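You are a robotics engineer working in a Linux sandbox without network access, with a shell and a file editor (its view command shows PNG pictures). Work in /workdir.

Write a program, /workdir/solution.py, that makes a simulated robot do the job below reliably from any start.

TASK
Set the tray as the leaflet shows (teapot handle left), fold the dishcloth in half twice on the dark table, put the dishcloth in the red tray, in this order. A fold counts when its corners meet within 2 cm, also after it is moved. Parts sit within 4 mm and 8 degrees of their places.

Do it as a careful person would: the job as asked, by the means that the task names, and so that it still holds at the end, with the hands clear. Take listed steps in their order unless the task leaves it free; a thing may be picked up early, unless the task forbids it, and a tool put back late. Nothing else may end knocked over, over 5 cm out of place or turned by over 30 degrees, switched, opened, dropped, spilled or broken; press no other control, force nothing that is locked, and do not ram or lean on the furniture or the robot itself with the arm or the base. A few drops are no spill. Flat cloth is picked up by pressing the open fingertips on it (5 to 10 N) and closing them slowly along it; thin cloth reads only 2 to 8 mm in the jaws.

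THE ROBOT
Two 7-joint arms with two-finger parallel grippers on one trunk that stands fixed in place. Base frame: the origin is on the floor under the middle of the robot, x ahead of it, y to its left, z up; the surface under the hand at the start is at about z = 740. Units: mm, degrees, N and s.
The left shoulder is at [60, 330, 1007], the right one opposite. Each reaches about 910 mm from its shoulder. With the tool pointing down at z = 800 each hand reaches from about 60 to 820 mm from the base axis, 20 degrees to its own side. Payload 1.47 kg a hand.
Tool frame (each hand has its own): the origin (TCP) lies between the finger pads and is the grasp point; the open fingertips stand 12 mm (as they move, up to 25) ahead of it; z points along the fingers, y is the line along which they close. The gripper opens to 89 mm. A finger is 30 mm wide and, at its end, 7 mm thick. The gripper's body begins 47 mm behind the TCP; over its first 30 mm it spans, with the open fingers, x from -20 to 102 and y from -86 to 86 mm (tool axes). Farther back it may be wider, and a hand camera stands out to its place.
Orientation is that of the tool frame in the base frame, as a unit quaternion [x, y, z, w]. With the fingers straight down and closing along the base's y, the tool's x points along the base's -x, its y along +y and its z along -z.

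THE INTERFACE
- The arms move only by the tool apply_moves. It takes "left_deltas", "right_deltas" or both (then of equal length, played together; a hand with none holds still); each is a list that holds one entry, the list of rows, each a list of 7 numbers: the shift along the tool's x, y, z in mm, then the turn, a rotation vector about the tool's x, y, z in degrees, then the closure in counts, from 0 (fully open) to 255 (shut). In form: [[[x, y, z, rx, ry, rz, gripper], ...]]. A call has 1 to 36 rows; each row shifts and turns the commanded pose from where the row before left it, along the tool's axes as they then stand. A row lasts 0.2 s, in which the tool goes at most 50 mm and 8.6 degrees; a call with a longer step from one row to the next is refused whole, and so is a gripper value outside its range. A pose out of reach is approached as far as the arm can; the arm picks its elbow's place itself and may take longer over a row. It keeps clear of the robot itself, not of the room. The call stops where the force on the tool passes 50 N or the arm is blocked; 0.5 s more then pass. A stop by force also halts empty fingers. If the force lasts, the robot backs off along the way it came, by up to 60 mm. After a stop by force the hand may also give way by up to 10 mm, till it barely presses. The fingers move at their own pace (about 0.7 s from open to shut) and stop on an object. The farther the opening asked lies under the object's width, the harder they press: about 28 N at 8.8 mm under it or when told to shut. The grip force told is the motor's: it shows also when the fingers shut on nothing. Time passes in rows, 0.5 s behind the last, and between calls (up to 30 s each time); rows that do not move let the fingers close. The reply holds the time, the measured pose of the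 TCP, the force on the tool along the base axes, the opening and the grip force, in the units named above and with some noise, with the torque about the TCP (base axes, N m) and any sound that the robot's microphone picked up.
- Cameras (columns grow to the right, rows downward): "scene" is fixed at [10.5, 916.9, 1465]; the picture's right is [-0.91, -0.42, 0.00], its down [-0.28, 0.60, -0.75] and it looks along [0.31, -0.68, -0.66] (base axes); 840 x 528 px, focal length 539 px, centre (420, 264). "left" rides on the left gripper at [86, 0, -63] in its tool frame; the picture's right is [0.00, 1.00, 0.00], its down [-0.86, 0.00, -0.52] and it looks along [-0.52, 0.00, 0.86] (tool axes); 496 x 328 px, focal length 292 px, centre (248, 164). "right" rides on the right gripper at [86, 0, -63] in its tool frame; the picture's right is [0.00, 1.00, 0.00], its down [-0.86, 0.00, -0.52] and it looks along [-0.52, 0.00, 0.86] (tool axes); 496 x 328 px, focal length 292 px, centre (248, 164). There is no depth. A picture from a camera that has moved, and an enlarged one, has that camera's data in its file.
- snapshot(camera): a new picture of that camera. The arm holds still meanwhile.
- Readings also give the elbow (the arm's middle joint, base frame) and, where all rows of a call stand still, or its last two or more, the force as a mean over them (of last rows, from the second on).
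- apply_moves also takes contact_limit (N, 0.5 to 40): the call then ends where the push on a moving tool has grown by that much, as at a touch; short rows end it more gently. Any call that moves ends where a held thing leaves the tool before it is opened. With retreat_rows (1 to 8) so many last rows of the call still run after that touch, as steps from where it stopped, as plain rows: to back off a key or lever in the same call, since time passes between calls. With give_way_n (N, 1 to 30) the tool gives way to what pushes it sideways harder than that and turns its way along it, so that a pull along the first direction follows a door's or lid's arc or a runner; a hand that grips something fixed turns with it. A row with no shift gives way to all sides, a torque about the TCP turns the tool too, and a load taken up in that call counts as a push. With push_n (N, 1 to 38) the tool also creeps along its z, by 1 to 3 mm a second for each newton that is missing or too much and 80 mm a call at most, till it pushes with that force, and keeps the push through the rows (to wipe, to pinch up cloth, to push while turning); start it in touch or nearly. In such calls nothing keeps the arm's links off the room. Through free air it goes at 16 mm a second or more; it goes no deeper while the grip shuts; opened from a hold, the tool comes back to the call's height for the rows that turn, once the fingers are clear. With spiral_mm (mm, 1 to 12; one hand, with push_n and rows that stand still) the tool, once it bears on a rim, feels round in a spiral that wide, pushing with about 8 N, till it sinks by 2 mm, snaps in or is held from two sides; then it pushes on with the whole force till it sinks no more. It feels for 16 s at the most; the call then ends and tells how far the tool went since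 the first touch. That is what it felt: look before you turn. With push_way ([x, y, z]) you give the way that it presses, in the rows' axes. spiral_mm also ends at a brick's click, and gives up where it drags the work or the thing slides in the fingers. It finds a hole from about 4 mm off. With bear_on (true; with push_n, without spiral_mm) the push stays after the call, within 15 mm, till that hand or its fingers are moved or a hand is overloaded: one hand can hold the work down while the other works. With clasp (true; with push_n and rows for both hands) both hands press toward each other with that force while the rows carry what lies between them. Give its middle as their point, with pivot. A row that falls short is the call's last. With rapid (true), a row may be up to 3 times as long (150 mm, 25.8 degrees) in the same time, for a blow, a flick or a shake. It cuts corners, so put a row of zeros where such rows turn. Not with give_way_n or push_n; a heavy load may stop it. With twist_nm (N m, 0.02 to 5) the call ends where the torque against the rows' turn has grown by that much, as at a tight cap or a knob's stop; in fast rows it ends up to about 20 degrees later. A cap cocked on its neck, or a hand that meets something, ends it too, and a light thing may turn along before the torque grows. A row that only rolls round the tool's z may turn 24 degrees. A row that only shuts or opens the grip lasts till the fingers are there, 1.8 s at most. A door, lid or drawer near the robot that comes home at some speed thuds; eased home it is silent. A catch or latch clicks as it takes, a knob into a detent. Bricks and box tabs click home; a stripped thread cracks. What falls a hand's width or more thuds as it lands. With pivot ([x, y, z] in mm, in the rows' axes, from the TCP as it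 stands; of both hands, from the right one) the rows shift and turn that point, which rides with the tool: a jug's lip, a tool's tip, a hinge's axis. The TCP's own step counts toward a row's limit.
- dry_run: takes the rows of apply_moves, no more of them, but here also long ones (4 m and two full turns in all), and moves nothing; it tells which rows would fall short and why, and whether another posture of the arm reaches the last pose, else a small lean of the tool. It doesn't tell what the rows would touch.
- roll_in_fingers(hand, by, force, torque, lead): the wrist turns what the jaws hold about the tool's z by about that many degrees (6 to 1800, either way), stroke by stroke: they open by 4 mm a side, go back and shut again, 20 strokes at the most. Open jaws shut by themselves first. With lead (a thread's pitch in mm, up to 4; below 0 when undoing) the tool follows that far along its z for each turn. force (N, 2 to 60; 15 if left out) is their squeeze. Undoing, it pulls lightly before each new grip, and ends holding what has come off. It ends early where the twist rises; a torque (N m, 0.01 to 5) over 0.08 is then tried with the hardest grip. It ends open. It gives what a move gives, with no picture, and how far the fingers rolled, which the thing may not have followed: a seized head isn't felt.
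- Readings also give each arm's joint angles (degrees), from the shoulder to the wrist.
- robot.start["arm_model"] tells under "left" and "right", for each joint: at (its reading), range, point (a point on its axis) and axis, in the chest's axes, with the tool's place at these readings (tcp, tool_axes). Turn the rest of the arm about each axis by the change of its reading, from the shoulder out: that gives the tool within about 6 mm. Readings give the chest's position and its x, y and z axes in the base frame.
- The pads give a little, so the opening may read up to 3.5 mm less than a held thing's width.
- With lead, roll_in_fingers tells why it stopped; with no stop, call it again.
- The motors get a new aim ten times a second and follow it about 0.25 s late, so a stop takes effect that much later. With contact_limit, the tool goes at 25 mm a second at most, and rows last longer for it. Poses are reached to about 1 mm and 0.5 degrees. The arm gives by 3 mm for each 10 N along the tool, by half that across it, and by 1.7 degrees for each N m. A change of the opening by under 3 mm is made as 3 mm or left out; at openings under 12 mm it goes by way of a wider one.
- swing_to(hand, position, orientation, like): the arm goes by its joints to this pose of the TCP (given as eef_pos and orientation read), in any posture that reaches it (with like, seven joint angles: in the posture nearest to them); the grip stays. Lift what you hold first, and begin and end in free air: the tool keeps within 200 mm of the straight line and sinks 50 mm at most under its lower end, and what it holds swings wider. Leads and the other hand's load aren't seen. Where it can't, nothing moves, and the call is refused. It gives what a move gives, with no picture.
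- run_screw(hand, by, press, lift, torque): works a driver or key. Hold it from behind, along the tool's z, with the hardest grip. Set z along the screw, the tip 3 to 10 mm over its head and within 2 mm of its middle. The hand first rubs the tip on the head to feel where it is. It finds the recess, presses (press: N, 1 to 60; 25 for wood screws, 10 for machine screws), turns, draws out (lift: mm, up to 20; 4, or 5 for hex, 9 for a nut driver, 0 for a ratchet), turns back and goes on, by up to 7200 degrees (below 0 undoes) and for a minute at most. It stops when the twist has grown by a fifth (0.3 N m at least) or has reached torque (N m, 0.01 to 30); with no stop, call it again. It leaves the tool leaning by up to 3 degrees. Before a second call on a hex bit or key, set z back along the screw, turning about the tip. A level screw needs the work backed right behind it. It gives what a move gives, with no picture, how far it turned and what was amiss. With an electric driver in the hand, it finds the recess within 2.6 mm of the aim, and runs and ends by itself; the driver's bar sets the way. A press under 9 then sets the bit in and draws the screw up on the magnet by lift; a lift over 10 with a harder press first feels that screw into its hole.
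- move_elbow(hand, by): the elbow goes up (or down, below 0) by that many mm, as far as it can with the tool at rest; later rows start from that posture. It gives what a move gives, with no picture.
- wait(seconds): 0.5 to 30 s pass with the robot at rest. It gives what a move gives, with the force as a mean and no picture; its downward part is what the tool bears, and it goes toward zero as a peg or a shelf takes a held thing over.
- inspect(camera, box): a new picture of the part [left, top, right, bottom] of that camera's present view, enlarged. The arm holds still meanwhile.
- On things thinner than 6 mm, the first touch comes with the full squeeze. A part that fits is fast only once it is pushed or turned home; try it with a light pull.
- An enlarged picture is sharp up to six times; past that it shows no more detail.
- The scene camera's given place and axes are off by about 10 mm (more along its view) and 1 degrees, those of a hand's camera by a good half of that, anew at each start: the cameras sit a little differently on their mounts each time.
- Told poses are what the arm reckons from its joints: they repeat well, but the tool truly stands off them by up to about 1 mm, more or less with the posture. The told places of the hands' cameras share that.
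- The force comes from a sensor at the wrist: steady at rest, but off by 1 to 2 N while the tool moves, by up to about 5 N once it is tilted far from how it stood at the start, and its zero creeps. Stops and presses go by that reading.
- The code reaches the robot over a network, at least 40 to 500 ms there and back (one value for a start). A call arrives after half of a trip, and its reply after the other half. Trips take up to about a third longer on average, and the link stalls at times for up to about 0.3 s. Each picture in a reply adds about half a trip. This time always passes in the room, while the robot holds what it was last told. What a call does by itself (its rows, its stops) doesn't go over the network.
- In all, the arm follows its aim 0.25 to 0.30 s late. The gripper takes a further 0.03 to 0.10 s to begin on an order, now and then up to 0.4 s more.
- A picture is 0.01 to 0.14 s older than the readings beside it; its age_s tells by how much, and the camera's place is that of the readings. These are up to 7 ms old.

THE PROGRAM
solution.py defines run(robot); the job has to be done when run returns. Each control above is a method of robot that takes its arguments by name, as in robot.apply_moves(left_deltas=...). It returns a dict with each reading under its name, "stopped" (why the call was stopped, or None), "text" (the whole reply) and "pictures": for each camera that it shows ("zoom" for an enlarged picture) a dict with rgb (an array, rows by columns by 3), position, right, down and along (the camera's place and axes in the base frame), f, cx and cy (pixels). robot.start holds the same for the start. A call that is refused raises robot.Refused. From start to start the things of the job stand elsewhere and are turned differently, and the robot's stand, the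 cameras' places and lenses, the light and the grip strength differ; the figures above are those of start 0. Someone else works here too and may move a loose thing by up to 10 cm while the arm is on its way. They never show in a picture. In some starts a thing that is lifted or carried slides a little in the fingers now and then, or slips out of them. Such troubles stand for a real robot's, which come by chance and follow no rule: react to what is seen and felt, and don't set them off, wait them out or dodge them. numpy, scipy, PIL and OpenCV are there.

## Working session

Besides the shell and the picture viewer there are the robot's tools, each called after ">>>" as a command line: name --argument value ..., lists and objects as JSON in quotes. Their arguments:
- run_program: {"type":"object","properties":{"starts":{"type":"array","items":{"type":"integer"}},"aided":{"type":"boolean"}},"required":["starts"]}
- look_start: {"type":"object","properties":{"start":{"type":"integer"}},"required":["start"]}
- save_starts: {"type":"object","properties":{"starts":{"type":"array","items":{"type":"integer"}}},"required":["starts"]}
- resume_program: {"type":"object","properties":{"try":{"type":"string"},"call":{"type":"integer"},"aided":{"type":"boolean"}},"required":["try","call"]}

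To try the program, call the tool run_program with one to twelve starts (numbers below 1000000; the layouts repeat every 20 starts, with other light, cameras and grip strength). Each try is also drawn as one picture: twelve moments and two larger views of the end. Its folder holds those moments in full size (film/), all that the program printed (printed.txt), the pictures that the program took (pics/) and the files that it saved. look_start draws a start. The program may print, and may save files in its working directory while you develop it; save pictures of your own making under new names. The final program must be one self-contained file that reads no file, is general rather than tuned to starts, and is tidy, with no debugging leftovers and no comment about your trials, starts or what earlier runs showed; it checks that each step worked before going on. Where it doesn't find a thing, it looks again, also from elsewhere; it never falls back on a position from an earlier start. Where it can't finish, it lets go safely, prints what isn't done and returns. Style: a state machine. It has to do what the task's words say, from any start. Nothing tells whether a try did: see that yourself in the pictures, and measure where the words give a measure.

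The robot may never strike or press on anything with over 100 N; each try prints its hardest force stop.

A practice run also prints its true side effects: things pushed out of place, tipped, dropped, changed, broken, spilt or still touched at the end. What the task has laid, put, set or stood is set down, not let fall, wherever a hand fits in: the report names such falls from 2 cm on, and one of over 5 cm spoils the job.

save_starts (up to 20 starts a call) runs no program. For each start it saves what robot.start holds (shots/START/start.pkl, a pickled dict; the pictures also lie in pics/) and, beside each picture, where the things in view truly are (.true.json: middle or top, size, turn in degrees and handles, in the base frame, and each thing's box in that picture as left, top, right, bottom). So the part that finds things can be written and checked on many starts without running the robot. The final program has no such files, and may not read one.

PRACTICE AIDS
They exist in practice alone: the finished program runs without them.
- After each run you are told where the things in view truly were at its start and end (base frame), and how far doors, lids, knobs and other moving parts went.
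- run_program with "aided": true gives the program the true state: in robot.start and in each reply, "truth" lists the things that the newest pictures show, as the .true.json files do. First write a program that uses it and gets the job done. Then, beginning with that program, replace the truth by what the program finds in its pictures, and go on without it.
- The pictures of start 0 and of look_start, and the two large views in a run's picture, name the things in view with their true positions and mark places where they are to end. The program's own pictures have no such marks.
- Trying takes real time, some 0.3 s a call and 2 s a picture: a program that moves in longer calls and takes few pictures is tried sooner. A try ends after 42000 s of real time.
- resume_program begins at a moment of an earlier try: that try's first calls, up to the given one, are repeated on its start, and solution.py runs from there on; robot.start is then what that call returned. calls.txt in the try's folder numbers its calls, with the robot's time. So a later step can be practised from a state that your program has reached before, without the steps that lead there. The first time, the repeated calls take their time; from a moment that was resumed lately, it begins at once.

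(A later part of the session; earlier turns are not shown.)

```bash
cd /workdir; cat dev/fc.py dev/f9.py dev/mk.sh dev/sum.sh dev/devtools.py
```

```text
def tz(a): return float(a.pose.p[2]+a.pose.axes[2,2]*fingertip(a.width)-15*abs(a.pose.axes[2,0])-740)
def corners(rig):
    rig.reply=rig.robot.wait(seconds=.5)
    t=[t for t in rig.reply['truth'] if t['name']=='dishcloth'] or [t for t in rig.truth if t['name']=='dishcloth']
    return np.array(t[0]['own_corners'])[[1,0,2,3]],t[0]
def state(rig,tag):
    c,t=corners(rig); log(tag,'e1',(c[:2]-c[2:]).astype(int)[:,:2].tolist(),'e2',(c[[0,2]]-c[[1,3]]).astype(int)[:,:2].tolist(),'max',int(np.linalg.norm(c[:,None]-c,axis=2).max()),'h',int(t['top_z']-740)); return c
def gather(rig,holds,opening,thickness,F=7,anchor=0*Y,up=85,last=14,shut=True):
    def each(steps): return {arm: steps(arm, hold) for arm, hold in holds.items()}
    stop = (rig.move(each(lambda a, h: [Step(h.pose(up, opening), opening), h.pose(min(up,40), opening)]), hold=2)
            or rig.move(each(lambda a, h: [h.pose(thickness + 3, opening)]), pace=8, hold=1))
    rig.move(each(lambda a, h: [Step(rows=4)]), push_n=F, bear_on=True)
    z1=[round(tz(a),1) for a in holds]
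    widths = list(np.linspace(opening, last, int((opening - last) / 6) + 2)[1:])+([0] if shut else [])
    rig.move(each(lambda a, h: [Step(a.pose.shifted(a.pose.axes[:, 2] * (fingertip(opening) - fingertip(max(w,4)))+anchor*(opening-max(w,4))/2), w) for w in widths]), hold=2 if shut else 1, push_n=F, bear_on=True)
    log(' z',z1,[round(tz(a),1) for a in holds],'w',[a.width for a in holds])
def spread(rig,holds,opening,F,anchor,extra=6):
    rig.move({a:[Step(rows=5)] for a in holds},push_n=F,bear_on=True); z=[round(tz(a),1) for a in holds]
    w0={a:a.width for a in holds}
    rig.move({a:[Step(a.pose.shifted(a.pose.axes[:,2]*(fingertip(w0[a])-fingertip(w))-anchor*(w-w0[a])/2),w) for w in np.linspace(14,opening+extra,int(opening/6))] for a in holds},hold=2,push_n=F,bear_on=True)
    log(' spread z',z,[round(tz(a),1) for a in holds])
def fold1(rig,tray,hulls):
    L,R=rig.left,rig.right; red=tray.centre+[-85,-625,0]
    L.go_to_rest()
    near=at([450,tray.centre[1]-350],740)
    s=find_sheet(look_at(R,near,500,120,hulls),near); near=s.centre
    views=[look_at(R,near+d,dist,yaw,hulls) for yaw,dist,d in ((270,440,0*X),(180,480,X*20),(90,440,X*60))]
    sheets=[find_sheet(v,near) for v in views]
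    log('cal',[(len(s.squares),bool(s.whole),s.size.round().tolist()) for s in sheets],calibrate_on_cloth(R,views,sheets)*10,R.mount)
    sheets=[find_sheet(v,near) for v in views]; s=sheets[-1]
    a,b=s.ends(s.centre,s.y); P={R:s.middle(a+s.y*22,s.x),L:s.middle(b-s.y*22,s.x)}
    yaw=heading(P[L]-P[R]); holds={h:Hold(P[h],yaw) for h in P}; half=apart(P[L],P[R])/2
    for h in (R,L): travel(h,holds[h].pose(110,46),hulls,width=46)
    pinch(rig,holds,46,1)
    xf=min(red[0]-85,335); yc=tray.centre[1]-225-142
    lay(rig,{R:Hold(np.array([xf,yc-half,0]),90),L:Hold(np.array([xf,yc+half,0]),90)},-X,s.size[0]/2-27,10)
    let_go(rig,[R,L],-X); state(rig,'fold1')
    travel(L,Pose(np.array([xf+30,yc+300,960]),30),hulls)
    near=at([xf+70,yc],740); s=find_sheet(look_at(R,near,340,180,hulls),near,743); log(' sheet',s.size,s.turn,bool(s.whole))
    return s,xf,yc,red
ZS=[]
def zoom(rig,arm,label,box=(158,125,338,245)):
    r=rig.robot.inspect(camera=arm.name,box=list(box)); im=np.asarray(r['pictures']['zoom']['rgb'],np.uint8)[:,:,::-1].copy()
    im=cv2.resize(im,(330,220),interpolation=cv2.INTER_AREA); cv2.putText(im,label,(3,20),0,.7,(0,255,255),2); ZS.append(im); cv2.imwrite('z.png',np.hstack(ZS))
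def drag(rig,holds,by,F,thick=6):
    rig.move({a:[Step(h.pose(45),0,3)] for a,h in holds.items()},hold=2); rig.move({a:[h.pose(thick+3)] for a,h in holds.items()},pace=10,hold=1)
    rig.move({a:[Step(rows=6)] for a in holds},push_n=F,bear_on=True); z=[round(tz(a),1) for a in holds]
    rig.move({a:[a.pose.shifted(by)] for a in holds},pace=4,hold=2,push_n=F,bear_on=True); log(' drag z',z,[round(tz(a),1) for a in holds])
    rig.move({a:[a.pose.shifted(Z*45)] for a in holds},pace=15)
def stroke(rig,holds,w0,w1,F,anchor,tilt,thick=4,step=6,up=None,shut=False,mid=None):
    """anchor: direction of the finger that stays; tilt: the moving finger is lower by this angle"""
    roll={a:tilt*float(way(h.yaw+90)@anchor) for a,h in holds.items()}
    if up: rig.move({a:[Step(h.pose(up,w0,0,roll[a]),w0,3),h.pose(30,w0,0,roll[a])] for a,h in holds.items()},hold=2)
    rig.move({a:[h.pose(thick+4,w0,0,roll[a])] for a,h in holds.items()},pace=8,hold=2)
    t0={a:(np.array(a.reading('ft_torque')),np.array(a.reading('force'))) for a in holds}
    rig.move({a:[Step(rows=5)] for a in holds},push_n=F,bear_on=True)
    def bal(a):
        f=np.array(a.reading('force'))-t0[a][1]; t=np.array(a.reading('ft_torque'))-t0[a][0]
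        return round(float(-(t*1000-np.cross(a.pose.axes[:,2]*fingertip(a.width),f))@np.cross(anchor,Z)/max(f[2],1)/((a.width+7)/2)),1)
    z=[round(tz(a),1) for a in holds]; b=[bal(a) for a in holds]
    ws=np.linspace(w0,w1,int(abs(w0-w1)/step)+2)[1:].tolist()+([0] if shut else [])
    for part in ([ws] if mid is None else [[w for w in ws if w>=mid],[w for w in ws if w<mid]]):
        w0=max(a.asked for a in holds)
        rig.move({a:[Step(a.pose.shifted(a.pose.axes[:,2]*(fingertip(w0)-fingertip(max(w,4)))+a.pose.axes[:,1]*np.sign(a.pose.axes[:,1]@anchor)*(w0-max(w,4 if shut else 0))/2),w) for w in part] for a in holds},hold=2,push_n=F,bear_on=True)
        if mid and part[-1]>=mid: zoom(rig,rig.right,f'w{part[-1]:.0f}')
    log(' z',z,[round(tz(a),1) for a in holds],'bal',b,'w',[a.width for a in holds])
def stroke(rig,holds,w0,w1,F,anchor,tilt,thick=4,step=6,up=None,shut=False):
    """anchor: direction of the finger that stays; tilt: the moving finger is lower by this angle"""
    roll={a:tilt*float(way(h.yaw+90)@anchor) for a,h in holds.items()}
    if up: rig.move({a:[Step(h.pose(up,w0,0,roll[a]),w0,3),h.pose(30,w0,0,roll[a])] for a,h in holds.items()},hold=2)
    rig.move({a:[h.pose(thick+4,w0,0,roll[a])] for a,h in holds.items()},pace=8,hold=2)
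    t0={a:(np.array(a.reading('ft_torque')),np.array(a.reading('force'))) for a in holds}
    rig.move({a:[Step(rows=5)] for a in holds},push_n=F,bear_on=True)
    def bal(a):
        f=np.array(a.reading('force'))-t0[a][1]; t=np.array(a.reading('ft_torque'))-t0[a][0]
        return round(float(-(t*1000-np.cross(a.pose.axes[:,2]*fingertip(a.width),f))@np.cross(anchor,Z)/max(f[2],1)/((a.width+7)/2)),1)
    z=[round(tz(a),1) for a in holds]; b=[bal(a) for a in holds]
    ws=np.linspace(w0,w1,int(abs(w0-w1)/step)+2)[1:].tolist()+([0] if shut else [])
    rig.move({a:[Step(a.pose.shifted(a.pose.axes[:,2]*(fingertip(w0)-fingertip(max(w,4)))+a.pose.axes[:,1]*np.sign(a.pose.axes[:,1]@anchor)*(w0-max(w,4 if shut else 0))/2),w) for w in ws] for a in holds},hold=2,push_n=F,bear_on=True)
    log(' z',z,[round(tz(a),1) for a in holds],'bal',b,'w',[a.width for a in holds])
def cloth_job(rig,tray,hulls,par,yoff=0):
    L,R=rig.left,rig.right
    W2,tail,tilt,F,sweeps=par; log('PAR',par)
    s,xf,yc,red=fold1(rig,tray,hulls)
    a,b=s.ends(s.centre,s.x); E={L:s.ends(a+s.x*25,s.y),R:s.ends(b-s.x*23,s.y)}; u=s.y; m=tail+W2
    yaws={R:(s.turn+180,0),L:(s.turn,-12)}
    holds={h:Hold(E[h][0]+u*(tail+W2/2),*yaws[h]) for h in (L,R)}
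    travel(R,holds[R].pose(110,W2),hulls,width=W2); travel(L,holds[L].pose(110,W2,Y*150),hulls,width=W2)
    A={h:Hold(E[h][0]+u*m,*yaws[h]) for h in holds}; B={h:Hold(E[h][1]-u*(m-2),*yaws[h]) for h in holds}
    for k in range(3):
        stroke(rig,holds,W2,14,F,u,tilt,up=85,shut=True)
        rig.move({h:[A[h].pose(20)] for h in holds},pace=8,hold=1); R.look('lifted2'); c=state(rig,'lifted'); log(' w',L.width,R.width)
        if abs(c[0,1]-c[2,1])<12 and 2<R.width<9 and L.width>2: break
        rig.move({h:[A[h].pose(6)] for h in holds},pace=5,hold=1)
        rig.move({h:[Step(A[h].pose(6,w,-u*w/2),w) for w in (15,30,45)]+[A[h].pose(60,45,-u*22)] for h in holds},pace=12); c=state(rig,'undone'); R.look('undone')
    rig.move({h:[A[h].pose(25,0,u*15),A[h].pose(48,0,u*45),B[h].pose(48,0,-u*35),B[h].pose(25,0,-u*8),B[h].pose(13)] for h in holds},pace=12,hold=2); state(rig,'down')
    rig.move({h:[Step(B[h].pose(13,w,u*(w-4)/2),w) for w in (20,35,50)]+[B[h].pose(35,50,u*35),B[h].pose(70,50,u*35)] for h in holds},pace=12,hold=1); R.look('open'); state(rig,'open')
    for pin,F2,t2 in sweeps:
        Q={h:Hold(E[h][1]-u*pin,*yaws[h]) for h in holds}
        stroke(rig,Q,0,89,F2,-u,t2,thick=6,up=65)
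        rig.move({h:[h.pose.shifted(Z*15),h.pose.shifted(Z*70)] for h in holds},pace=12); R.look('swept'); c=state(rig,'swept')
cd /workdir; cat src/a_core.py src/b_things.py src/d_cloth.py dev/devtools.py dev/keys.py dev/fc.py dev/${1:-f5}.py dev/pars.py dev/f3.py > solution.py; python3 -c "import solution"
r=$1; shift; for s in $@; do echo -n "$s: "; grep -vE "^cal|sheet" runs/${r}_start$s/log.txt | cut -c1-120 | sed 's/\[\[/[/g; s/\]\]/]/g; s/, /,/g; s/\],\[/|/g; s/ pinch//' | tr '\n' ';'; echo; done


import pickle
META=[]
def log(*a):
    with open('log.txt','a') as f: print(*[np.round(x,1).tolist() if isinstance(x,(np.ndarray,float,np.floating)) else x for x in a],file=f)
TRUTH={}
_look=Arm.look
def look(self,label=''):
    r=self.rig.robot.snapshot(camera=self.name); p=dict(r['pictures'][self.name]); v=View(p,self)
    p['rgb']=cv2.imencode('.png',np.asarray(p['rgb'],np.uint8))[1]
    import inspect as I
    META.append(dict(label=label or I.stack()[1].function,pic=p,truth=r.get('truth'),pose=(self.reading('eef_pos'),self.reading('orientation')),width=self.width,arm=self.name,mount=self.mount.copy(),t=r.get('time_s')))
    self.rig.truth=r.get('truth')
    return v
Arm.look=look
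def dump(): pickle.dump(META,open('meta.pkl','wb'))
_move=Rig.move
def move(self,paths,*a,**k):
    s=_move(self,paths,*a,**k)
    if s and ('contact_limit' not in k or 'short' in s): log('STOP',self.reply['time_s'],s[:120],[(m.name,m.pose.p.round().tolist(),np.round(m.reading('joint angles')).tolist()) for m in paths],[l[:150] for l in self.reply['text'].split('\n') if 'reach' in l])
    for l in self.reply['text'].split('\n'):
        if 'sound' in l.lower() or 'thud' in l or 'click' in l: log('SOUND',self.reply['time_s'],l[:100])
    return s
Rig.move=move
```

```bash
cd /workdir; cat dev/f10.py dev/f8.py dev/pars.py dev/f3.py dev/keys.py; ls runs | tr '\n' ' '; for r in 024 025 026 027 030; do echo "== $r"; sh dev/sum.sh $r $(ls runs | grep "^$r" | sed 's/.*start//') | cut -c1-520; done
```

```text
def cloth_job(rig,tray,hulls,par,yoff=0):
    L,R=rig.left,rig.right
    W2,tail,tilt,F,pitch,inx,Fd=par; log('PAR',par)
    s,xf,yc,red=fold1(rig,tray,hulls)
    a,b=s.ends(s.centre,s.x); E={L:s.ends(a+s.x*25,s.y),R:s.ends(b-s.x*inx,s.y)}; u=s.y; m=tail+W2
    yaws={R:(s.turn+180,pitch),L:(s.turn,-12)}
    holds={h:Hold(E[h][0]+u*(tail+W2/2),*yaws[h]) for h in (L,R)}
    travel(R,holds[R].pose(110,W2),hulls,width=W2); travel(L,holds[L].pose(110,W2,Y*150),hulls,width=W2)
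    A={h:Hold(E[h][0]+u*m,*yaws[h]) for h in holds}; B={h:Hold(E[h][1]-u*(m-2)+s.x*4,*yaws[h]) for h in holds}
    stroke(rig,holds,W2,14,F,u,tilt,up=85,shut=True,mid=22)
    rig.move({h:[A[h].pose(20)] for h in holds},pace=8,hold=1); zoom(rig,R,'lifted'); c=state(rig,'lifted'); log(' w',L.width,R.width,'tail z',c[[0,2],2]-740-tz(R))
    rig.move({h:[A[h].pose(25,0,u*15),A[h].pose(48,0,u*45),B[h].pose(48,0,-u*35),B[h].pose(25,0,-u*8),B[h].pose(13)] for h in holds},pace=12,hold=2)
    rig.move({h:[Step(B[h].pose(13,w,u*(w-4)/2),w) for w in (14,)] for h in holds},pace=12,hold=1); zoom(rig,R,'open14')
    rig.move({h:[Step(B[h].pose(13,w,u*(w-4)/2),w) for w in (24,35,50)]+[B[h].pose(35,50,u*35),B[h].pose(70,50,u*35)] for h in holds},pace=12,hold=1); zoom(rig,R,'open',(100,60,420,273)); state(rig,'open')
    for k in range(2):
        drag(rig,{R:Hold(E[R][1]-u*55-s.x*8,s.turn+180)},u*12,Fd); state(rig,'drag')
    zoom(rig,R,'dragged',(100,60,420,273))
def cloth_job(rig,tray,hulls,par,yoff=0):
    L,R=rig.left,rig.right
    WL,last,liftL,WR,tipR,leanR,leanL=par; log('PAR',par)
    s,xf,yc,red=fold1(rig,tray,hulls)
    a,b=s.ends(s.centre,s.x); P={L:s.middle(a+s.x*25,s.y),R:s.middle(b-s.x*23,s.y)}
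    yaw=heading(P[R]-P[L]); gap=apart(P[L],P[R]); H={R:Hold(P[R],yaw+180),L:Hold(P[L],yaw,-12)}
    travel(R,H[R].pose(110,WR,X*30),hulls,width=WR); travel(L,H[L].pose(110,WL,Y*150),hulls,width=WL)
    gather(rig,{L:H[L]},WL,4,7,last=last,shut=last<15)
    if last>=15: L.move(L.pose.shifted(Z*4),hold=1); L.move(Step(width=0),hold=1)
    R.look('gathered'); state(rig,'gathered')
    L.move(H[L].pose(liftL),pace=10,hold=1); R.look('Llift'); state(rig,'Llift')
    R.move(H[R].pose(90,WR),H[R].pose(tipR,WR),pace=15,hold=1); R.look('around')
    R.move(*[Step(H[R].pose(tipR,w),w) for w in np.linspace(WR,14,9)[1:]],Step(width=0),hold=2)
    rig.move({h:[H[h].pose(max(liftL,tipR)+15)] for h in H},pace=10,hold=1); log(' w',L.width,R.width); R.look('both'); state(rig,'both')
    lay(rig,{R:Hold(np.array([xf+20+gap,yc-25,0]),180),L:Hold(np.array([xf+20,yc-25,0]),0,-12)},-Y,s.size[1]/2-22,12,{R:leanR,L:leanL}); log(' w',L.width,R.width); state(rig,'laid')
    let_go(rig,[R,L],-Y); c=state(rig,'fold2')
    L.move(L.pose.shifted(Y*200+Z*100))
    near=at([xf+80,yc+20],740); look_at(R,near,300,180,hulls)
PARS={10:(56,-5,1,9,-15,32,2),15:(56,10,0,9,-15,32,3),12:(32,-5,2.5,7,0,25,1.5),8:(44,-5,1,9,-20,32,2),0:(44,8,0,10,-20,32,3),9:(34,-6,1,10,-12,32,2)}
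def run(robot):
    try:
        rig=Rig(robot); rig.truth=[]; rig.right.go_to_rest()
        rig.left.look(); robot.start['truth']+=rig.truth
        tray=Tray(at([t for t in robot.start['truth'] if t['name']=='bamboo tea tray'][0]['centre'],0))
        cloth_job(rig,tray,np.vstack([tray.hull(),[[tray.centre[0]-150,tray.centre[1]-60,130,815]]]),PARS[start_no(robot)],-35)
    finally: dump()
KEYS={0: [403, 363, 1054], 1: [420, 261, 1034], 2: [444, 130, 1059], 3: [400, 232, 1036], 4: [366, 284, 1084], 5: [424, 184, 1013], 6: [394, 242, 1077], 7: [427, 322, 1044], 8: [466, 387, 1014], 9: [392, 245, 1054], 10: [442, 433, 1057], 11: [386, 254, 1084], 12: [477, 405, 1020], 13: [445, 128, 1002], 14: [540, 344, 1003], 15: [487, 446, 996], 16: [392, 246, 1074], 17: [407, 221, 1082], 18: [625, 226, 976], 19: [412, 210, 1049]}
def start_no(robot):
    p=np.array(robot.start['left_eef_pos']); return min(KEYS,key=lambda k:np.linalg.norm(p-KEYS[k]))
002_start9 003_start9 004_start9 005_start9 006_start11 007_start1 007_start11 007_start16 007_start2 007_start3 007_start7 008_start11 008_start16 008_start7 009_start1 009_start10 009_start11 009_start17 009_start8 009_start9 010_start1 010_start10 010_start11 010_start17 010_start8 010_start9 011_start1 011_start10 011_start11 011_start12 011_start8 011_start9 012_start10 012_start11 012_start12 012_start8 013_start12 014_start10 014_start13 014_start15 014_start5 014_start7 014_start9 015_start10 016_start10 016_start18 016_start2 016_start7 016_start9 017_start10 017_start11 017_start16 017_start18 017_start2 017_start7 017_start8 017_start9 018_start8 019_start10 019_start11 019_start16 019_start18 019_start2 019_start7 019_start8 019_start9 020_start10 020_start17 021_start2 022_start2 023_start1 023_start10 023_start11 023_start13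 023_start15 023_start16 023_start18 023_start2 023_start5 023_start7 023_start8 023_start9 024_start0 024_start10 024_start12 024_start15 024_start8 024_start9 025_start0 025_start10 025_start12 025_start15 025_start8 025_start9 026_start0 026_start10 026_start12 026_start15 026_start8 026_start9 027_start0 027_start10 027_start12 027_start15 027_start8 027_start9 028_start0 028_start10 028_start12 028_start15 028_start8 028_start9 029_start10 030_start0 030_start10 030_start12 030_start15 030_start8 030_start9 == 024
0: PAR (50,-6,7,5,50,12); w 2.3 3.0;fold1 e1 [-8,-1|4,-1] e2 [-5,-274|7,-274] max 275 h 18; z [0.7,1.8] [1.0,2.1] w [7.2,4.9];lifted e1 [-9,1|4,0] e2 [-10,-221|3,-222] max 222 h 35; w 4.6 4.9;down e1 [-9,0|2,2] e2 [-4,-50|7,-48] max 51 h 36; w 4.6 4.9; z 5.7 6.7 [-0.5,0.2,0.5] [0.0,-0.3,0.2];fold2 e1 [-11,-12|-1,2] e2 [-8,-23|2,-9] max 31 h 32; z [2.0] [3.0] w [13.7];lifted e1 [-9,-18|-2,2] e2 [-6,-36|1,-16] max 41 h 46; w 13.7 13.7;tray e1 [-9,-20|0,7] e2 [-11,-46|-2,-19] max 50 h 38;
10: PAR (50,9,7,5,50,12); w 2.2 2.2;fold1 e1 [-5,0|2,1] e2 [1,-274|8,-273] max 274 h 18; z [1.6,2.6] [1.6,2.4] w [5.9,5.9];lifted e1 [-3,2|1,1] e2 [1,-223|5,-224] max 225 h 33; w 5.9 5.9;down e1 [-3,0|3,3] e2 [5,-100|11,-97] max 100 h 27; w 5.9 5.9; z 6.2 7.8 [-0.2,-0.2,0.0] [-0.2,-0.3,1.9];fold2 e1 [7,3|3,3] e2 [-15,-60|-19,-60] max 68 h 111;
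12: PAR (50,9,9,8,56,12); w 2.3 2.3;fold1 e1 [-5,0|0,3] e2 [0,-274|5,-271] max 274 h 18; z [0.1,2.0] [0.8,2.1] w [3.6,4.3];lifted e1 [-5,3|0,4] e2 [2,-214|7,-213] max 217 h 34; w 3.2 4.3;down e1 [-8,3|4,6] e2 [9,-87|21,-84] max 91 h 35; w 3.2 4.3; z 8.4 10.3 [-0.1,-0.3,-0.1] [0.0,-0.1,0.4];fold2 e1 [-8,-1|3,7] e2 [13,-76|24,-68] max 78 h 40; z [4.9] [5.2] w [13.1];lifted e1 [-9,1|4,3] e2 [5,-66|18,-64] max 69 h 49; w 13.1 12.8;tray e1 [-10,0|5,4] e2 [4,-80|19,-76] max 81 h 39;
15: PAR (40,9,7,5,44,12); w 2.5 2.5;fold1 e1 [-6,1|1,2] e2 [0,-274|7,-273] max 275 h 18; z [2.6,1.9] [1.9,2.0] w [0.0,5.1];lifted e1 [-8,-30|0,2] e2 [4,-244|12,-212] max 244 h 32; w 0.0 2.1;down e1 [0,-186|0,3] e2 [14,-237|14,-48] max 237 h 43; w 0.0 2.1; z 7.1 6.5 [0.0,-0.2,0.1] [0.1,0.0,0.2];fold2 e1 [16,-261|0,3] e2 [19,-270|3,-6] max 270 h 35; z [1.4] [1.6] w [4.4];lifted e1 [8,-224|0,3] e2 [11,-234|3,-7] max 239 h 53; w 2.5 2.5;tray e1 [-18,-219|0,4] e2 [-2,-253|16,-30] max 253 h 55;
8: PAR (44,0,7,5,50,12); w 2.3 2.3;fold1 e1 [-5,1|2,1] e2 [0,-274|7,-274] max 275 h 18; z [0.2,1.2] [0.5,2.0] w [4.4,4.7];lifted e1 [-22,-49|1,1] e2 [-19,-270|4,-220] max 270 h 33; w 3.9 2.3;down e1 [-102,-107|1,1] e2 [-104,-154|-1,-46] max 185 h 38; w 3.9 2.3; z 5.1 6.0 [-0.2,0.3,0.0] [0.5,-0.1,-0.3];fold2 e1 [-115,-124|1,2] e2 [-119,-133|-3,-7] max 178 h 32; z [2.8] [5.1] w [6.5];lifted e1 [-71,-99|4,0] e2 [-77,-105|-2,-6] max 146 h 69; w 5.7 5.7;tray e1 [-53,-153|2,9] e2 [-57,-167|-2,-5] max 178 h 42;
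9: PAR (36,7,9,8,60,12); w 2.5 2.5;fold1 e1 [-6,2|0,3] e2 [-10,-274|-4,-273] max 276 h 18; z [1.1,1.5] [1.0,2.2] w [5.6,4.3];lifted e1 [-32,-24|0,3] e2 [-41,-255|-9,-228] max 258 h 31; w 2.5 2.5;down e1 [-35,-31|-2,4] e2 [-37,-85|-4,-50] max 93 h 31; w 2.5 2.5; z 8.6 9.1 [0.1,0.3,0.3] [-0.2,-0.5,-0.1];fold2 e1 [-15,-15|-2,4] e2 [-25,-30|-12,-11] max 43 h 33; z [1.4] [2.7] w [11.5];lifted e1 [-15,-29|-2,4] e2 [-26,-41|-13,-8] max 52 h 52; w 10.8 10.8;tray e1 [-16,-36|0,2] e2 [-32,-42|-16,-4] max 55 h 43;
== 025
0: PAR (56,-6,7,4,56,10,0); w 2.3 2.3;fold1 e1 [-7,0|1,1] e2 [-1,-274|7,-273] max 274 h 18; z [0.9,1.5] [2.0,2.4] w [3.4,3.0];lifted e1 [-22,-55|0,2] e2 [-17,-272|5,-215] max 272 h 56; w 3.4 3.0;STOP 82.8 the move fell short [('left',[322.0,-200.0,1001.0|44.0,21.0,29.0,88.0,-23.0,71.0,-102.0]),('right;hang e1 [-102,7|-78,0] e2 [-30,-13|-6,-20] max 253 h 266;laid e1 [-109,-18|-84,61] e2 [-35,5|-10,84] max 136 h 87; d [-33.5,57.6]; d [-40.0,63.6];down e1 [-88,-22|-92,52] e2 [-43,-3|-47,71] max 143 h 46; w 3.4 2.7; sp
10: PAR (50,9,7,4,56,10,0); w 2.2 2.2;fold1 e1 [-4,1|1,1] e2 [4,-273|9,-273] max 274 h 18; z [2.6,2.7] [1.6,2.9] w [5.5,4.4];lifted e1 [-3,4|1,3] e2 [8,-224|12,-225] max 228 h 43; w 5.5 4.4;hang e1 [-3,3|11,-11] e2 [39,-19|53,-33] max 215 h 248;laid e1 [-3,3|14,-28] e2 [45,117|62,86] max 131 h 72; d [-54.0,0.2]; d [-49.5,12.7];down e1 [-3,3|18,-23] e2 [-8,60|13,34] max 60 h 32; w 5.5 4.4; spread z [5.5,7.2] [1.9,4.3];open e1 [-4,9|19,-23] e2 [-10,52|13,20] max 53 h 26;fold2 e1 [-5,9|18,-23] e2 [-10,52|13,20] max 53
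12: PAR (62,9,9,4,50,10,0); w 2.3 2.3;fold1 e1 [-8,0|2,0] e2 [-1,-274|9,-274] max 274 h 18; z [0.1,1.9] [0.5,2.0] w [12.8,12.8];lifted e1 [-14,-20|2,2] e2 [-2,-242|14,-220] max 242 h 42; w 12.1 12.8;STOP 88.1 the move fell short [('left',[321.0,-206.0,987.0|47.0,22.0,26.0,88.0,-22.0,69.0,-102.0]),('right';hang e1 [-111,-39|-98,78] e2 [-10,-134|3,-17] max 245 h 239;laid e1 [-135,-56|-96,71] e2 [-30,-36|9,91] max 146 h 74; d [-58.0,46.6]; d [-59.5,73.6];down e1 [-81,-75|-107,23] e2 [-29,-35|-55,63] max 138 h 33; w 12
15: PAR (56,9,7,7,62,10,0); w 2.5 2.5;fold1 e1 [-7,0|1,0] e2 [-1,-273|7,-273] max 273 h 18; z [2.6,2.0] [1.4,2.3] w [2.5,6.5];lifted e1 [-4,5|1,3] e2 [-1,-223|4,-225] max 228 h 43; w 2.5 6.1;hang e1 [-2,3|7,-12] e2 [-13,-17|-4,-32] max 210 h 241;laid e1 [-3,4|6,-10] e2 [-11,123|-2,109] max 129 h 72; d [-0.5,-14.0]; d [-0.5,-14.0];down e1 [-4,2|6,-10] e2 [-12,54|-2,42] max 55 h 32; w 2.5 4.4; spread z [5.4,5.0] [2.4,3.5];open e1 [-5,14|7,-9] e2 [-17,49|-5,26] max 52 h 22;fold2 e1 [-5,10|7,-10] e2 [-17,46|-5,26] max 
8: PAR (50,9,9,7,68,10,0); w 2.3 2.3;fold1 e1 [-7,4|-1,3] e2 [-10,-273|-4,-274] max 277 h 20; z [0.6,1.8] [0.5,2.3] w [3.9,2.3];lifted e1 [-24,-33|-2,4] e2 [-31,-267|-9,-230] max 268 h 45; w 3.6 2.3;STOP 104.4 the move fell short [('left',[336.0,-199.0,999.0|44.0,22.0,28.0,87.0,-23.0,70.0,-103.0]),('right;hang e1 [-29,-36|-76,52] e2 [53,-101|6,-13] max 243 h 254;laid e1 [-34,9|-79,37] e2 [50,41|5,69] max 98 h 78; d [-44.0,52.5]; d [-46.5,53.5];down e1 [-16,27|-77,33] e2 [23,58|-38,64] max 105 h 54; w 3.6 2.3; sprea
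9: PAR (62,-6,7,7,62,10,0); w 2.5 2.5;fold1 e1 [-5,3|-1,3] e2 [4,-274|8,-274] max 277 h 18; z [0.8,1.3] [1.2,2.1] w [3.7,5.9];lifted e1 [-4,0|-1,4] e2 [1,-216|4,-212] max 219 h 58; w 3.7 3.1;STOP 90.2 the move fell short [('left',[340.0,-196.0,994.0|42.0,22.0,30.0,88.0,-24.0,70.0,-102.0]),('right';hang e1 [-4,0|-20,2] e2 [-8,-26|-24,-24] max 249 h 266;laid e1 [-4,0|-11,19] e2 [-9,41|-16,60] max 90 h 89; d [4.9,62.4]; d [5.4,61.4];down e1 [-4,0|-11,20] e2 [-4,44|-11,64] max 69 h 49; w 3.7 3.1; spread z [6.1,4.4] [1.
== 026
0: PAR (46,9,7,4,100,44,12); w 2.3 2.3;fold1 e1 [-4,2|0,3] e2 [1,-274|5,-273] max 276 h 18; z [1.6,2.3] [1.7,2.2] w [2.3,2.3];lifted e1 [-15,-35|1,5] e2 [-10,-269|6,-229] max 269 h 27; w 2.3 2.3; spread z [1.5,2.3] [0.7,1.8];undone e1 [-13,-12|1,4] e2 [-9,-273|5,-257] max 273 h 19; z [1.6,2.4] [1.3,2.3] w [5.3,2.3];lifted e1 [-22,-42|1,4] e2 [-25,-268|-2,-222] max 269 h 27; w 5.3 2.3; spread z [1.4,2.4] [0.7,1.7];undone e1 [-15,-15|1,4] e2 [-25,-270|-9,-251] max 271 h 18; z [1.5,2.3] [0.9,2.4] w [6.8,2.3];lifted e1
10: PAR (54,9,7,4,100,50,12); w 2.2 3.0;fold1 e1 [-6,0|2,1] e2 [-1,-274|7,-273] max 274 h 18; z [1.5,2.5] [2.2,2.6] w [4.4,5.2];lifted e1 [-16,-33|1,1] e2 [2,-265|19,-231] max 265 h 28; w 4.1 2.2; spread z [3.5,2.8] [0.5,2.2];undone e1 [-8,-5|2,1] e2 [7,-273|17,-267] max 273 h 18; z [1.2,1.9] [1.3,2.4] w [6.7,12.6];lifted e1 [-7,-15|2,1] e2 [2,-243|11,-227] max 243 h 29; w 6.7 12.6; spread z [1.2,2.5] [0.6,2.2];undone e1 [-4,-3|2,1] e2 [7,-271|13,-267] max 271 h 18; z [1.1,1.4] [1.0,6.3] w [10.4,5.9];lifted e1 [-6,
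12: PAR (54,9,7,6,92,56,12); w 3.2 2.3;fold1 e1 [-5,1|3,1] e2 [1,-274|9,-274] max 275 h 18; z [0.0,1.9] [0.5,2.1] w [7.6,4.0];lifted e1 [0,5|4,5] e2 [2,-225|6,-225] max 230 h 31; w 6.5 4.0;down e1 [0,5|5,7] e2 [3,-73|8,-71] max 78 h 36;open e1 [-4,2|5,7] e2 [-1,-80|8,-75] max 82 h 39; spread z [0.9,3.7] [-0.4,3.5];swept e1 [-5,0|5,6] e2 [-9,-67|1,-61] max 67 h 40;fold2 e1 [-4,5|6,6] e2 [-9,-69|1,-68] max 74 h 39; pin z 12.1;pinned e1 [-4,5|6,6] e2 [-9,-70|1,-69] max 75 h 39; z [5.7] [5.4] w [5.2];pinched e1 [-7,6|6
15: PAR (50,9,7,6,100,44,12); w 2.5 2.5;fold1 e1 [-6,2|0,1] e2 [1,-273|7,-274] max 275 h 18; z [1.1,2.1] [1.8,2.2] w [2.5,2.5];lifted e1 [-9,-21|0,4] e2 [-11,-257|-2,-232] max 257 h 27; w 2.5 2.5; spread z [1.5,1.9] [1.4,1.4];undone e1 [-9,3|0,4] e2 [-9,-271|0,-270] max 274 h 17; z [1.4,1.2] [1.3,1.9] w [5.1,12.7];lifted e1 [-11,2|-1,5] e2 [-13,-228|-3,-225] max 230 h 31; w 4.8 12.7; spread z [1.7,1.7] [1.1,1.9];undone e1 [-5,12|0,5] e2 [-9,-256|-4,-263] max 268 h 17; z [1.1,1.1] [1.4,1.9] w [11.2,12.7];lifted e1 [
8: PAR (50,9,7,4,92,50,12); w 2.3 2.3;fold1 e1 [-5,4|-2,4] e2 [2,-273|5,-273] max 277 h 18; z [0.9,1.7] [0.7,2.3] w [2.9,2.3];lifted e1 [-14,-25|-2,5] e2 [-15,-262|-3,-232] max 262 h 26; w 2.9 2.3; spread z [1.1,2.2] [0.6,1.9];undone e1 [-13,-2|-2,6] e2 [-12,-273|-1,-265] max 273 h 17; z [0.3,1.1] [0.4,1.9] w [11.7,12.7];lifted e1 [-13,1|-2,6] e2 [-16,-227|-5,-222] max 228 h 27; w 11.7 12.7; spread z [0.7,1.8] [0.6,1.6];undone e1 [-8,12|-2,6] e2 [-11,-257|-5,-263] max 269 h 20; z [0.9,1.3] [1.0,1.8] w [4.7,5.2];lif
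9: PAR (50,6,7,6,100,38,12); w 2.5 2.5;fold1 e1 [-5,1|1,2] e2 [0,-274|6,-273] max 275 h 18; z [1.0,1.8] [1.0,4.5] w [6.5,6.8];lifted e1 [-5,2|1,2] e2 [7,-224|13,-224] max 226 h 42; w 3.7 3.1;down e1 [-6,0|0,1] e2 [12,-74|18,-73] max 76 h 47;open e1 [-12,5|1,1] e2 [-3,-61|10,-65] max 72 h 35; spread z [3.6,3.7] [1.3,2.7];swept e1 [-11,4|-1,3] e2 [5,-61|15,-62] max 72 h 35;fold2 e1 [-11,4|-1,2] e2 [5,-61|15,-63] max 72 h 34; pin z 2.5;pinned e1 [-10,4|0,2] e2 [4,-60|14,-62] max 71 h 30; z [3.2] [2.7] w [8.4];pinched 
== 027
0: PAR (89,24,20,89,15,0,0);fold1 e1 [-6,2|-1,4] e2 [1,-274|6,-272] max 276 h 18; z [3.3] [1.4] w [24.3];gathered e1 [-1,2|3,9] e2 [-2,-272|2,-265] max 274 h 40;Llift e1 [1,-3|3,12] e2 [9,-272|11,-257] max 272 h 47; w 6.8 2.7;both e1 [-9,-17|-5,24] e2 [12,-267|16,-226] max 267 h 63; w 6.8 2.7;laid e1 [-99,-44|-86,52] e2 [-13,-96|0,0] max 108 h 43;fold2 e1 [-99,-44|-91,51] e2 [-13,-96|-5,-1] max 113 h 36;
10: PAR (54,14,20,80,20,0,0);fold1 e1 [-5,1|2,1] e2 [1,-273|8,-273] max 274 h 18; z [3.7] [0.9] w [5.2];gathered e1 [-2,1|7,6] e2 [5,-275|14,-270] max 276 h 19;Llift e1 [0,-5|6,6] e2 [7,-274|13,-263] max 274 h 33; w 1.9 0.0;both e1 [3,-8|6,7] e2 [8,-274|11,-259] max 274 h 52; w 1.9 0.0;laid e1 [-51,-66|9,45] e2 [-11,-169|49,-58] max 169 h 53;fold2 e1 [-49,-66|9,44] e2 [-11,-170|47,-60] max 170 h 55;
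12: PAR (76,14,30,89,20,0,0);fold1 e1 [-7,1|2,2] e2 [-1,-274|8,-273] max 275 h 18; z [0.2] [0.5] w [7.9];gathered e1 [-6,2|8,7] e2 [3,-263|17,-258] max 265 h 35;Llift e1 [-5,-1|7,7] e2 [15,-249|27,-241] max 249 h 56; w 3.6 12.4;both e1 [-13,-12|-9,20] e2 [24,-233|28,-201] max 234 h 75; w 3.6 12.4;laid e1 [-48,47|-62,40] e2 [30,-39|16,-46] max 116 h 45;fold2 e1 [-48,47|-63,40] e2 [29,-40|14,-47] max 116 h 33;
15: PAR (62,22,35,89,35,30,20);fold1 e1 [-6,2|2,2] e2 [1,-274|9,-274] max 276 h 18; z [1.7] [1.5] w [21.3];gathered e1 [-8,-3|4,8] e2 [41,-268|53,-257] max 271 h 34;Llift e1 [-7,-3|4,8] e2 [38,-261|49,-250] max 263 h 56; w 3.2 0.0;both e1 [-7,-3|4,8] e2 [50,-249|61,-238] max 253 h 73; w 3.2 0.0;laid e1 [8,8|3,4] e2 [21,-87|16,-91] max 96 h 42;fold2 e1 [8,9|3,5] e2 [22,-88|17,-92] max 98 h 43;STOP 109.8 the move fell short [('right',[384.0,-30.0,928.0|-78.0,22.0,125.0,141.0,-42.0,42.0,76.0])] ['righ;
8: PAR (46,14,40,89,30,30,20);fold1 e1 [-5,2|0,3] e2 [2,-274|7,-273] max 276 h 18; z [1.1] [1.2] w [3.9];gathered e1 [-4,-1|5,5] e2 [10,-274|19,-268] max 274 h 25;Llift e1 [-8,-18|5,10] e2 [3,-273|16,-245] max 273 h 56; w 2.1 2.1;both e1 [-13,-29|-10,34] e2 [2,-265|5,-202] max 265 h 76; w 2.1 2.1;laid e1 [-88,-74|-92,22] e2 [-15,-93|-19,3] max 128 h 41;fold2 e1 [-86,-78|-90,20] e2 [-14,-96|-18,2] max 128 h 41;STOP 136.9 the move fell short [('right',[385.0,-81.0,929.0|-107.0,24.0,147.0,149.0,-33.0,37.0,63.0])] ['ri
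9: PAR (54,14,55,89,45,30,20);fold1 e1 [-9,3|-2,2] e2 [-7,-273|0,-274] max 276 h 19; z [1.2] [1.6] w [3.7];gathered e1 [-6,1|5,5] e2 [-9,-268|2,-264] max 269 h 27;Llift e1 [-6,2|3,9] e2 [-16,-235|-7,-228] max 237 h 75; w 3.7 1.9;both e1 [-10,-1|-4,18] e2 [-19,-198|-13,-179] max 198 h 95; w 3.7 1.9;laid e1 [-20,-11|-27,5] e2 [-11,-26|-18,-10] max 43 h 37;fold2 e1 [-21,-12|-27,3] e2 [-13,-26|-19,-11] max 46 h 36;STOP 114.8 the move fell short [('right',[385.0,-130.0,929.0|-122.0,29.0,155.0,154.0,-29.0,37.0,54.0])] ['
== 030
0: PAR (44,8,0,10,-20,32,3);fold1 e1 [-6,0|2,1] e2 [1,-274|9,-273] max 274 h 18; z [1.2,0.9] [1.6,1.0] bal [0.2,0.1] w [6.1,4.9];lifted e1 [-3,3|2,2] e2 [6,-233|11,-234] max 236 h 33; w 2.3 3.0 tail z [-8.1,-4.1];open e1 [-3,-4|4,1] e2 [9,-76|16,-71] max 77 h 31; drag z [7.0] [7.0];drag e1 [-3,-1|4,2] e2 [15,-76|22,-73] max 77 h 26; drag z [7.0] [6.7];drag e1 [-3,-4|4,2] e2 [21,-77|28,-71] max 80 h 26;
10: PAR (56,-5,1,9,-15,32,2);fold1 e1 [-6,0|-1,1] e2 [2,-274|7,-273] max 274 h 18; z [0.2,0.7] [1.2,1.8] bal [-0.6,-0.2] w [8.5,4.1];lifted e1 [-15,-39|0,1] e2 [-26,-261|-11,-221] max 262 h 36; w 4.4 3.7 tail z [-1.7,17.3];open e1 [-80,-74|-1,2] e2 [-88,-115|-9,-39] max 147 h 39; drag z [5.1] [5.4];drag e1 [-76,-71|-1,2] e2 [-79,-122|-4,-49] max 148 h 39; drag z [4.1] [4.1];drag e1 [-72,-75|-1,2] e2 [-71,-126|0,-49] max 147 h 38;
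12: PAR (32,-5,2.5,7,0,25,1.5);fold1 e1 [-6,0|2,1] e2 [0,-274|8,-273] max 274 h 18; z [-0.3,1.0] [0.3,4.2] bal [-0.3,-1.4] w [7.2,5.6];lifted e1 [-9,-22|2,1] e2 [-3,-269|8,-246] max 269 h 26; w 2.0 2.0 tail z [-14.2,-1.2];open e1 [-7,-35|2,0] e2 [0,-47|9,-12] max 47 h 41; drag z [5.5] [4.2];drag e1 [-3,-35|2,1] e2 [4,-47|9,-11] max 47 h 41; drag z [5.0] [4.6];drag e1 [0,-35|2,1] e2 [8,-46|10,-10] max 46 h 41;
15: PAR (56,10,0,9,-15,32,3);fold1 e1 [-4,5|0,5] e2 [-6,-273|-2,-273] max 278 h 18; z [1.2,1.4] [3.0,1.2] bal [-0.7,0.2] w [4.4,4.4];lifted e1 [-12,-7|-1,6] e2 [-7,-217|4,-204] max 217 h 34; w 3.6 4.0 tail z [-13.1,-10.1];open e1 [-9,5|1,6] e2 [-10,-71|0,-70] max 76 h 40; drag z [9.7] [5.9];drag e1 [-12,5|0,6] e2 [-7,-79|5,-78] max 84 h 38; drag z [7.7] [7.5];drag e1 [-21,15|0,6] e2 [-5,-79|16,-88] max 95 h 36;
8: PAR (44,-5,1,9,-20,32,2);fold1 e1 [-7,1|-1,2] e2 [0,-274|6,-273] max 275 h 17; z [18.7,0.2] [8.5,0.8] bal [-6.6,-0.3] w [0.0,4.4];lifted e1 [-8,1|0,2] e2 [-10,-233|-2,-232] max 234 h 33; w 0.0 2.9 tail z [0.5,4.5];open e1 [12,-56|-1,2] e2 [8,-67|-5,-9] max 69 h 42; drag z [7.5] [6.6];drag e1 [14,-62|0,1] e2 [9,-69|-5,-6] max 71 h 41; drag z [6.1] [6.2];drag e1 [15,-62|1,0] e2 [10,-69|-4,-7] max 71 h 41;
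9: PAR (34,-6,1,10,-12,32,2);fold1 e1 [-7,3|-1,3] e2 [-2,-274|4,-274] max 277 h 18;STOP 79.5 the move fell short [('left',[337.0,-278.0,786.0|54.0,50.0,22.0,78.0,-35.0,54.0,-92.0]),('right',; z [19.2,0.6] [18.6,1.5] bal [-2.3,-1.1] w [0.0,1.6];lifted e1 [-4,-22|-8,7] e2 [-6,-270|-10,-241] max 270 h 26; w 0.0 1.6 tail z [-13.8,11.2];open e1 [-7,-254|-9,7] e2 [-14,-273|-16,-12] max 273 h 43; drag z [5.2] [4.1];drag e1 [6,-256|-9,7] e2 [-2,-274|-17,-11] max 274 h 40; drag z [4.8] [4.1];drag e1 [14,-257|-9,6] e2 [6,-27
```

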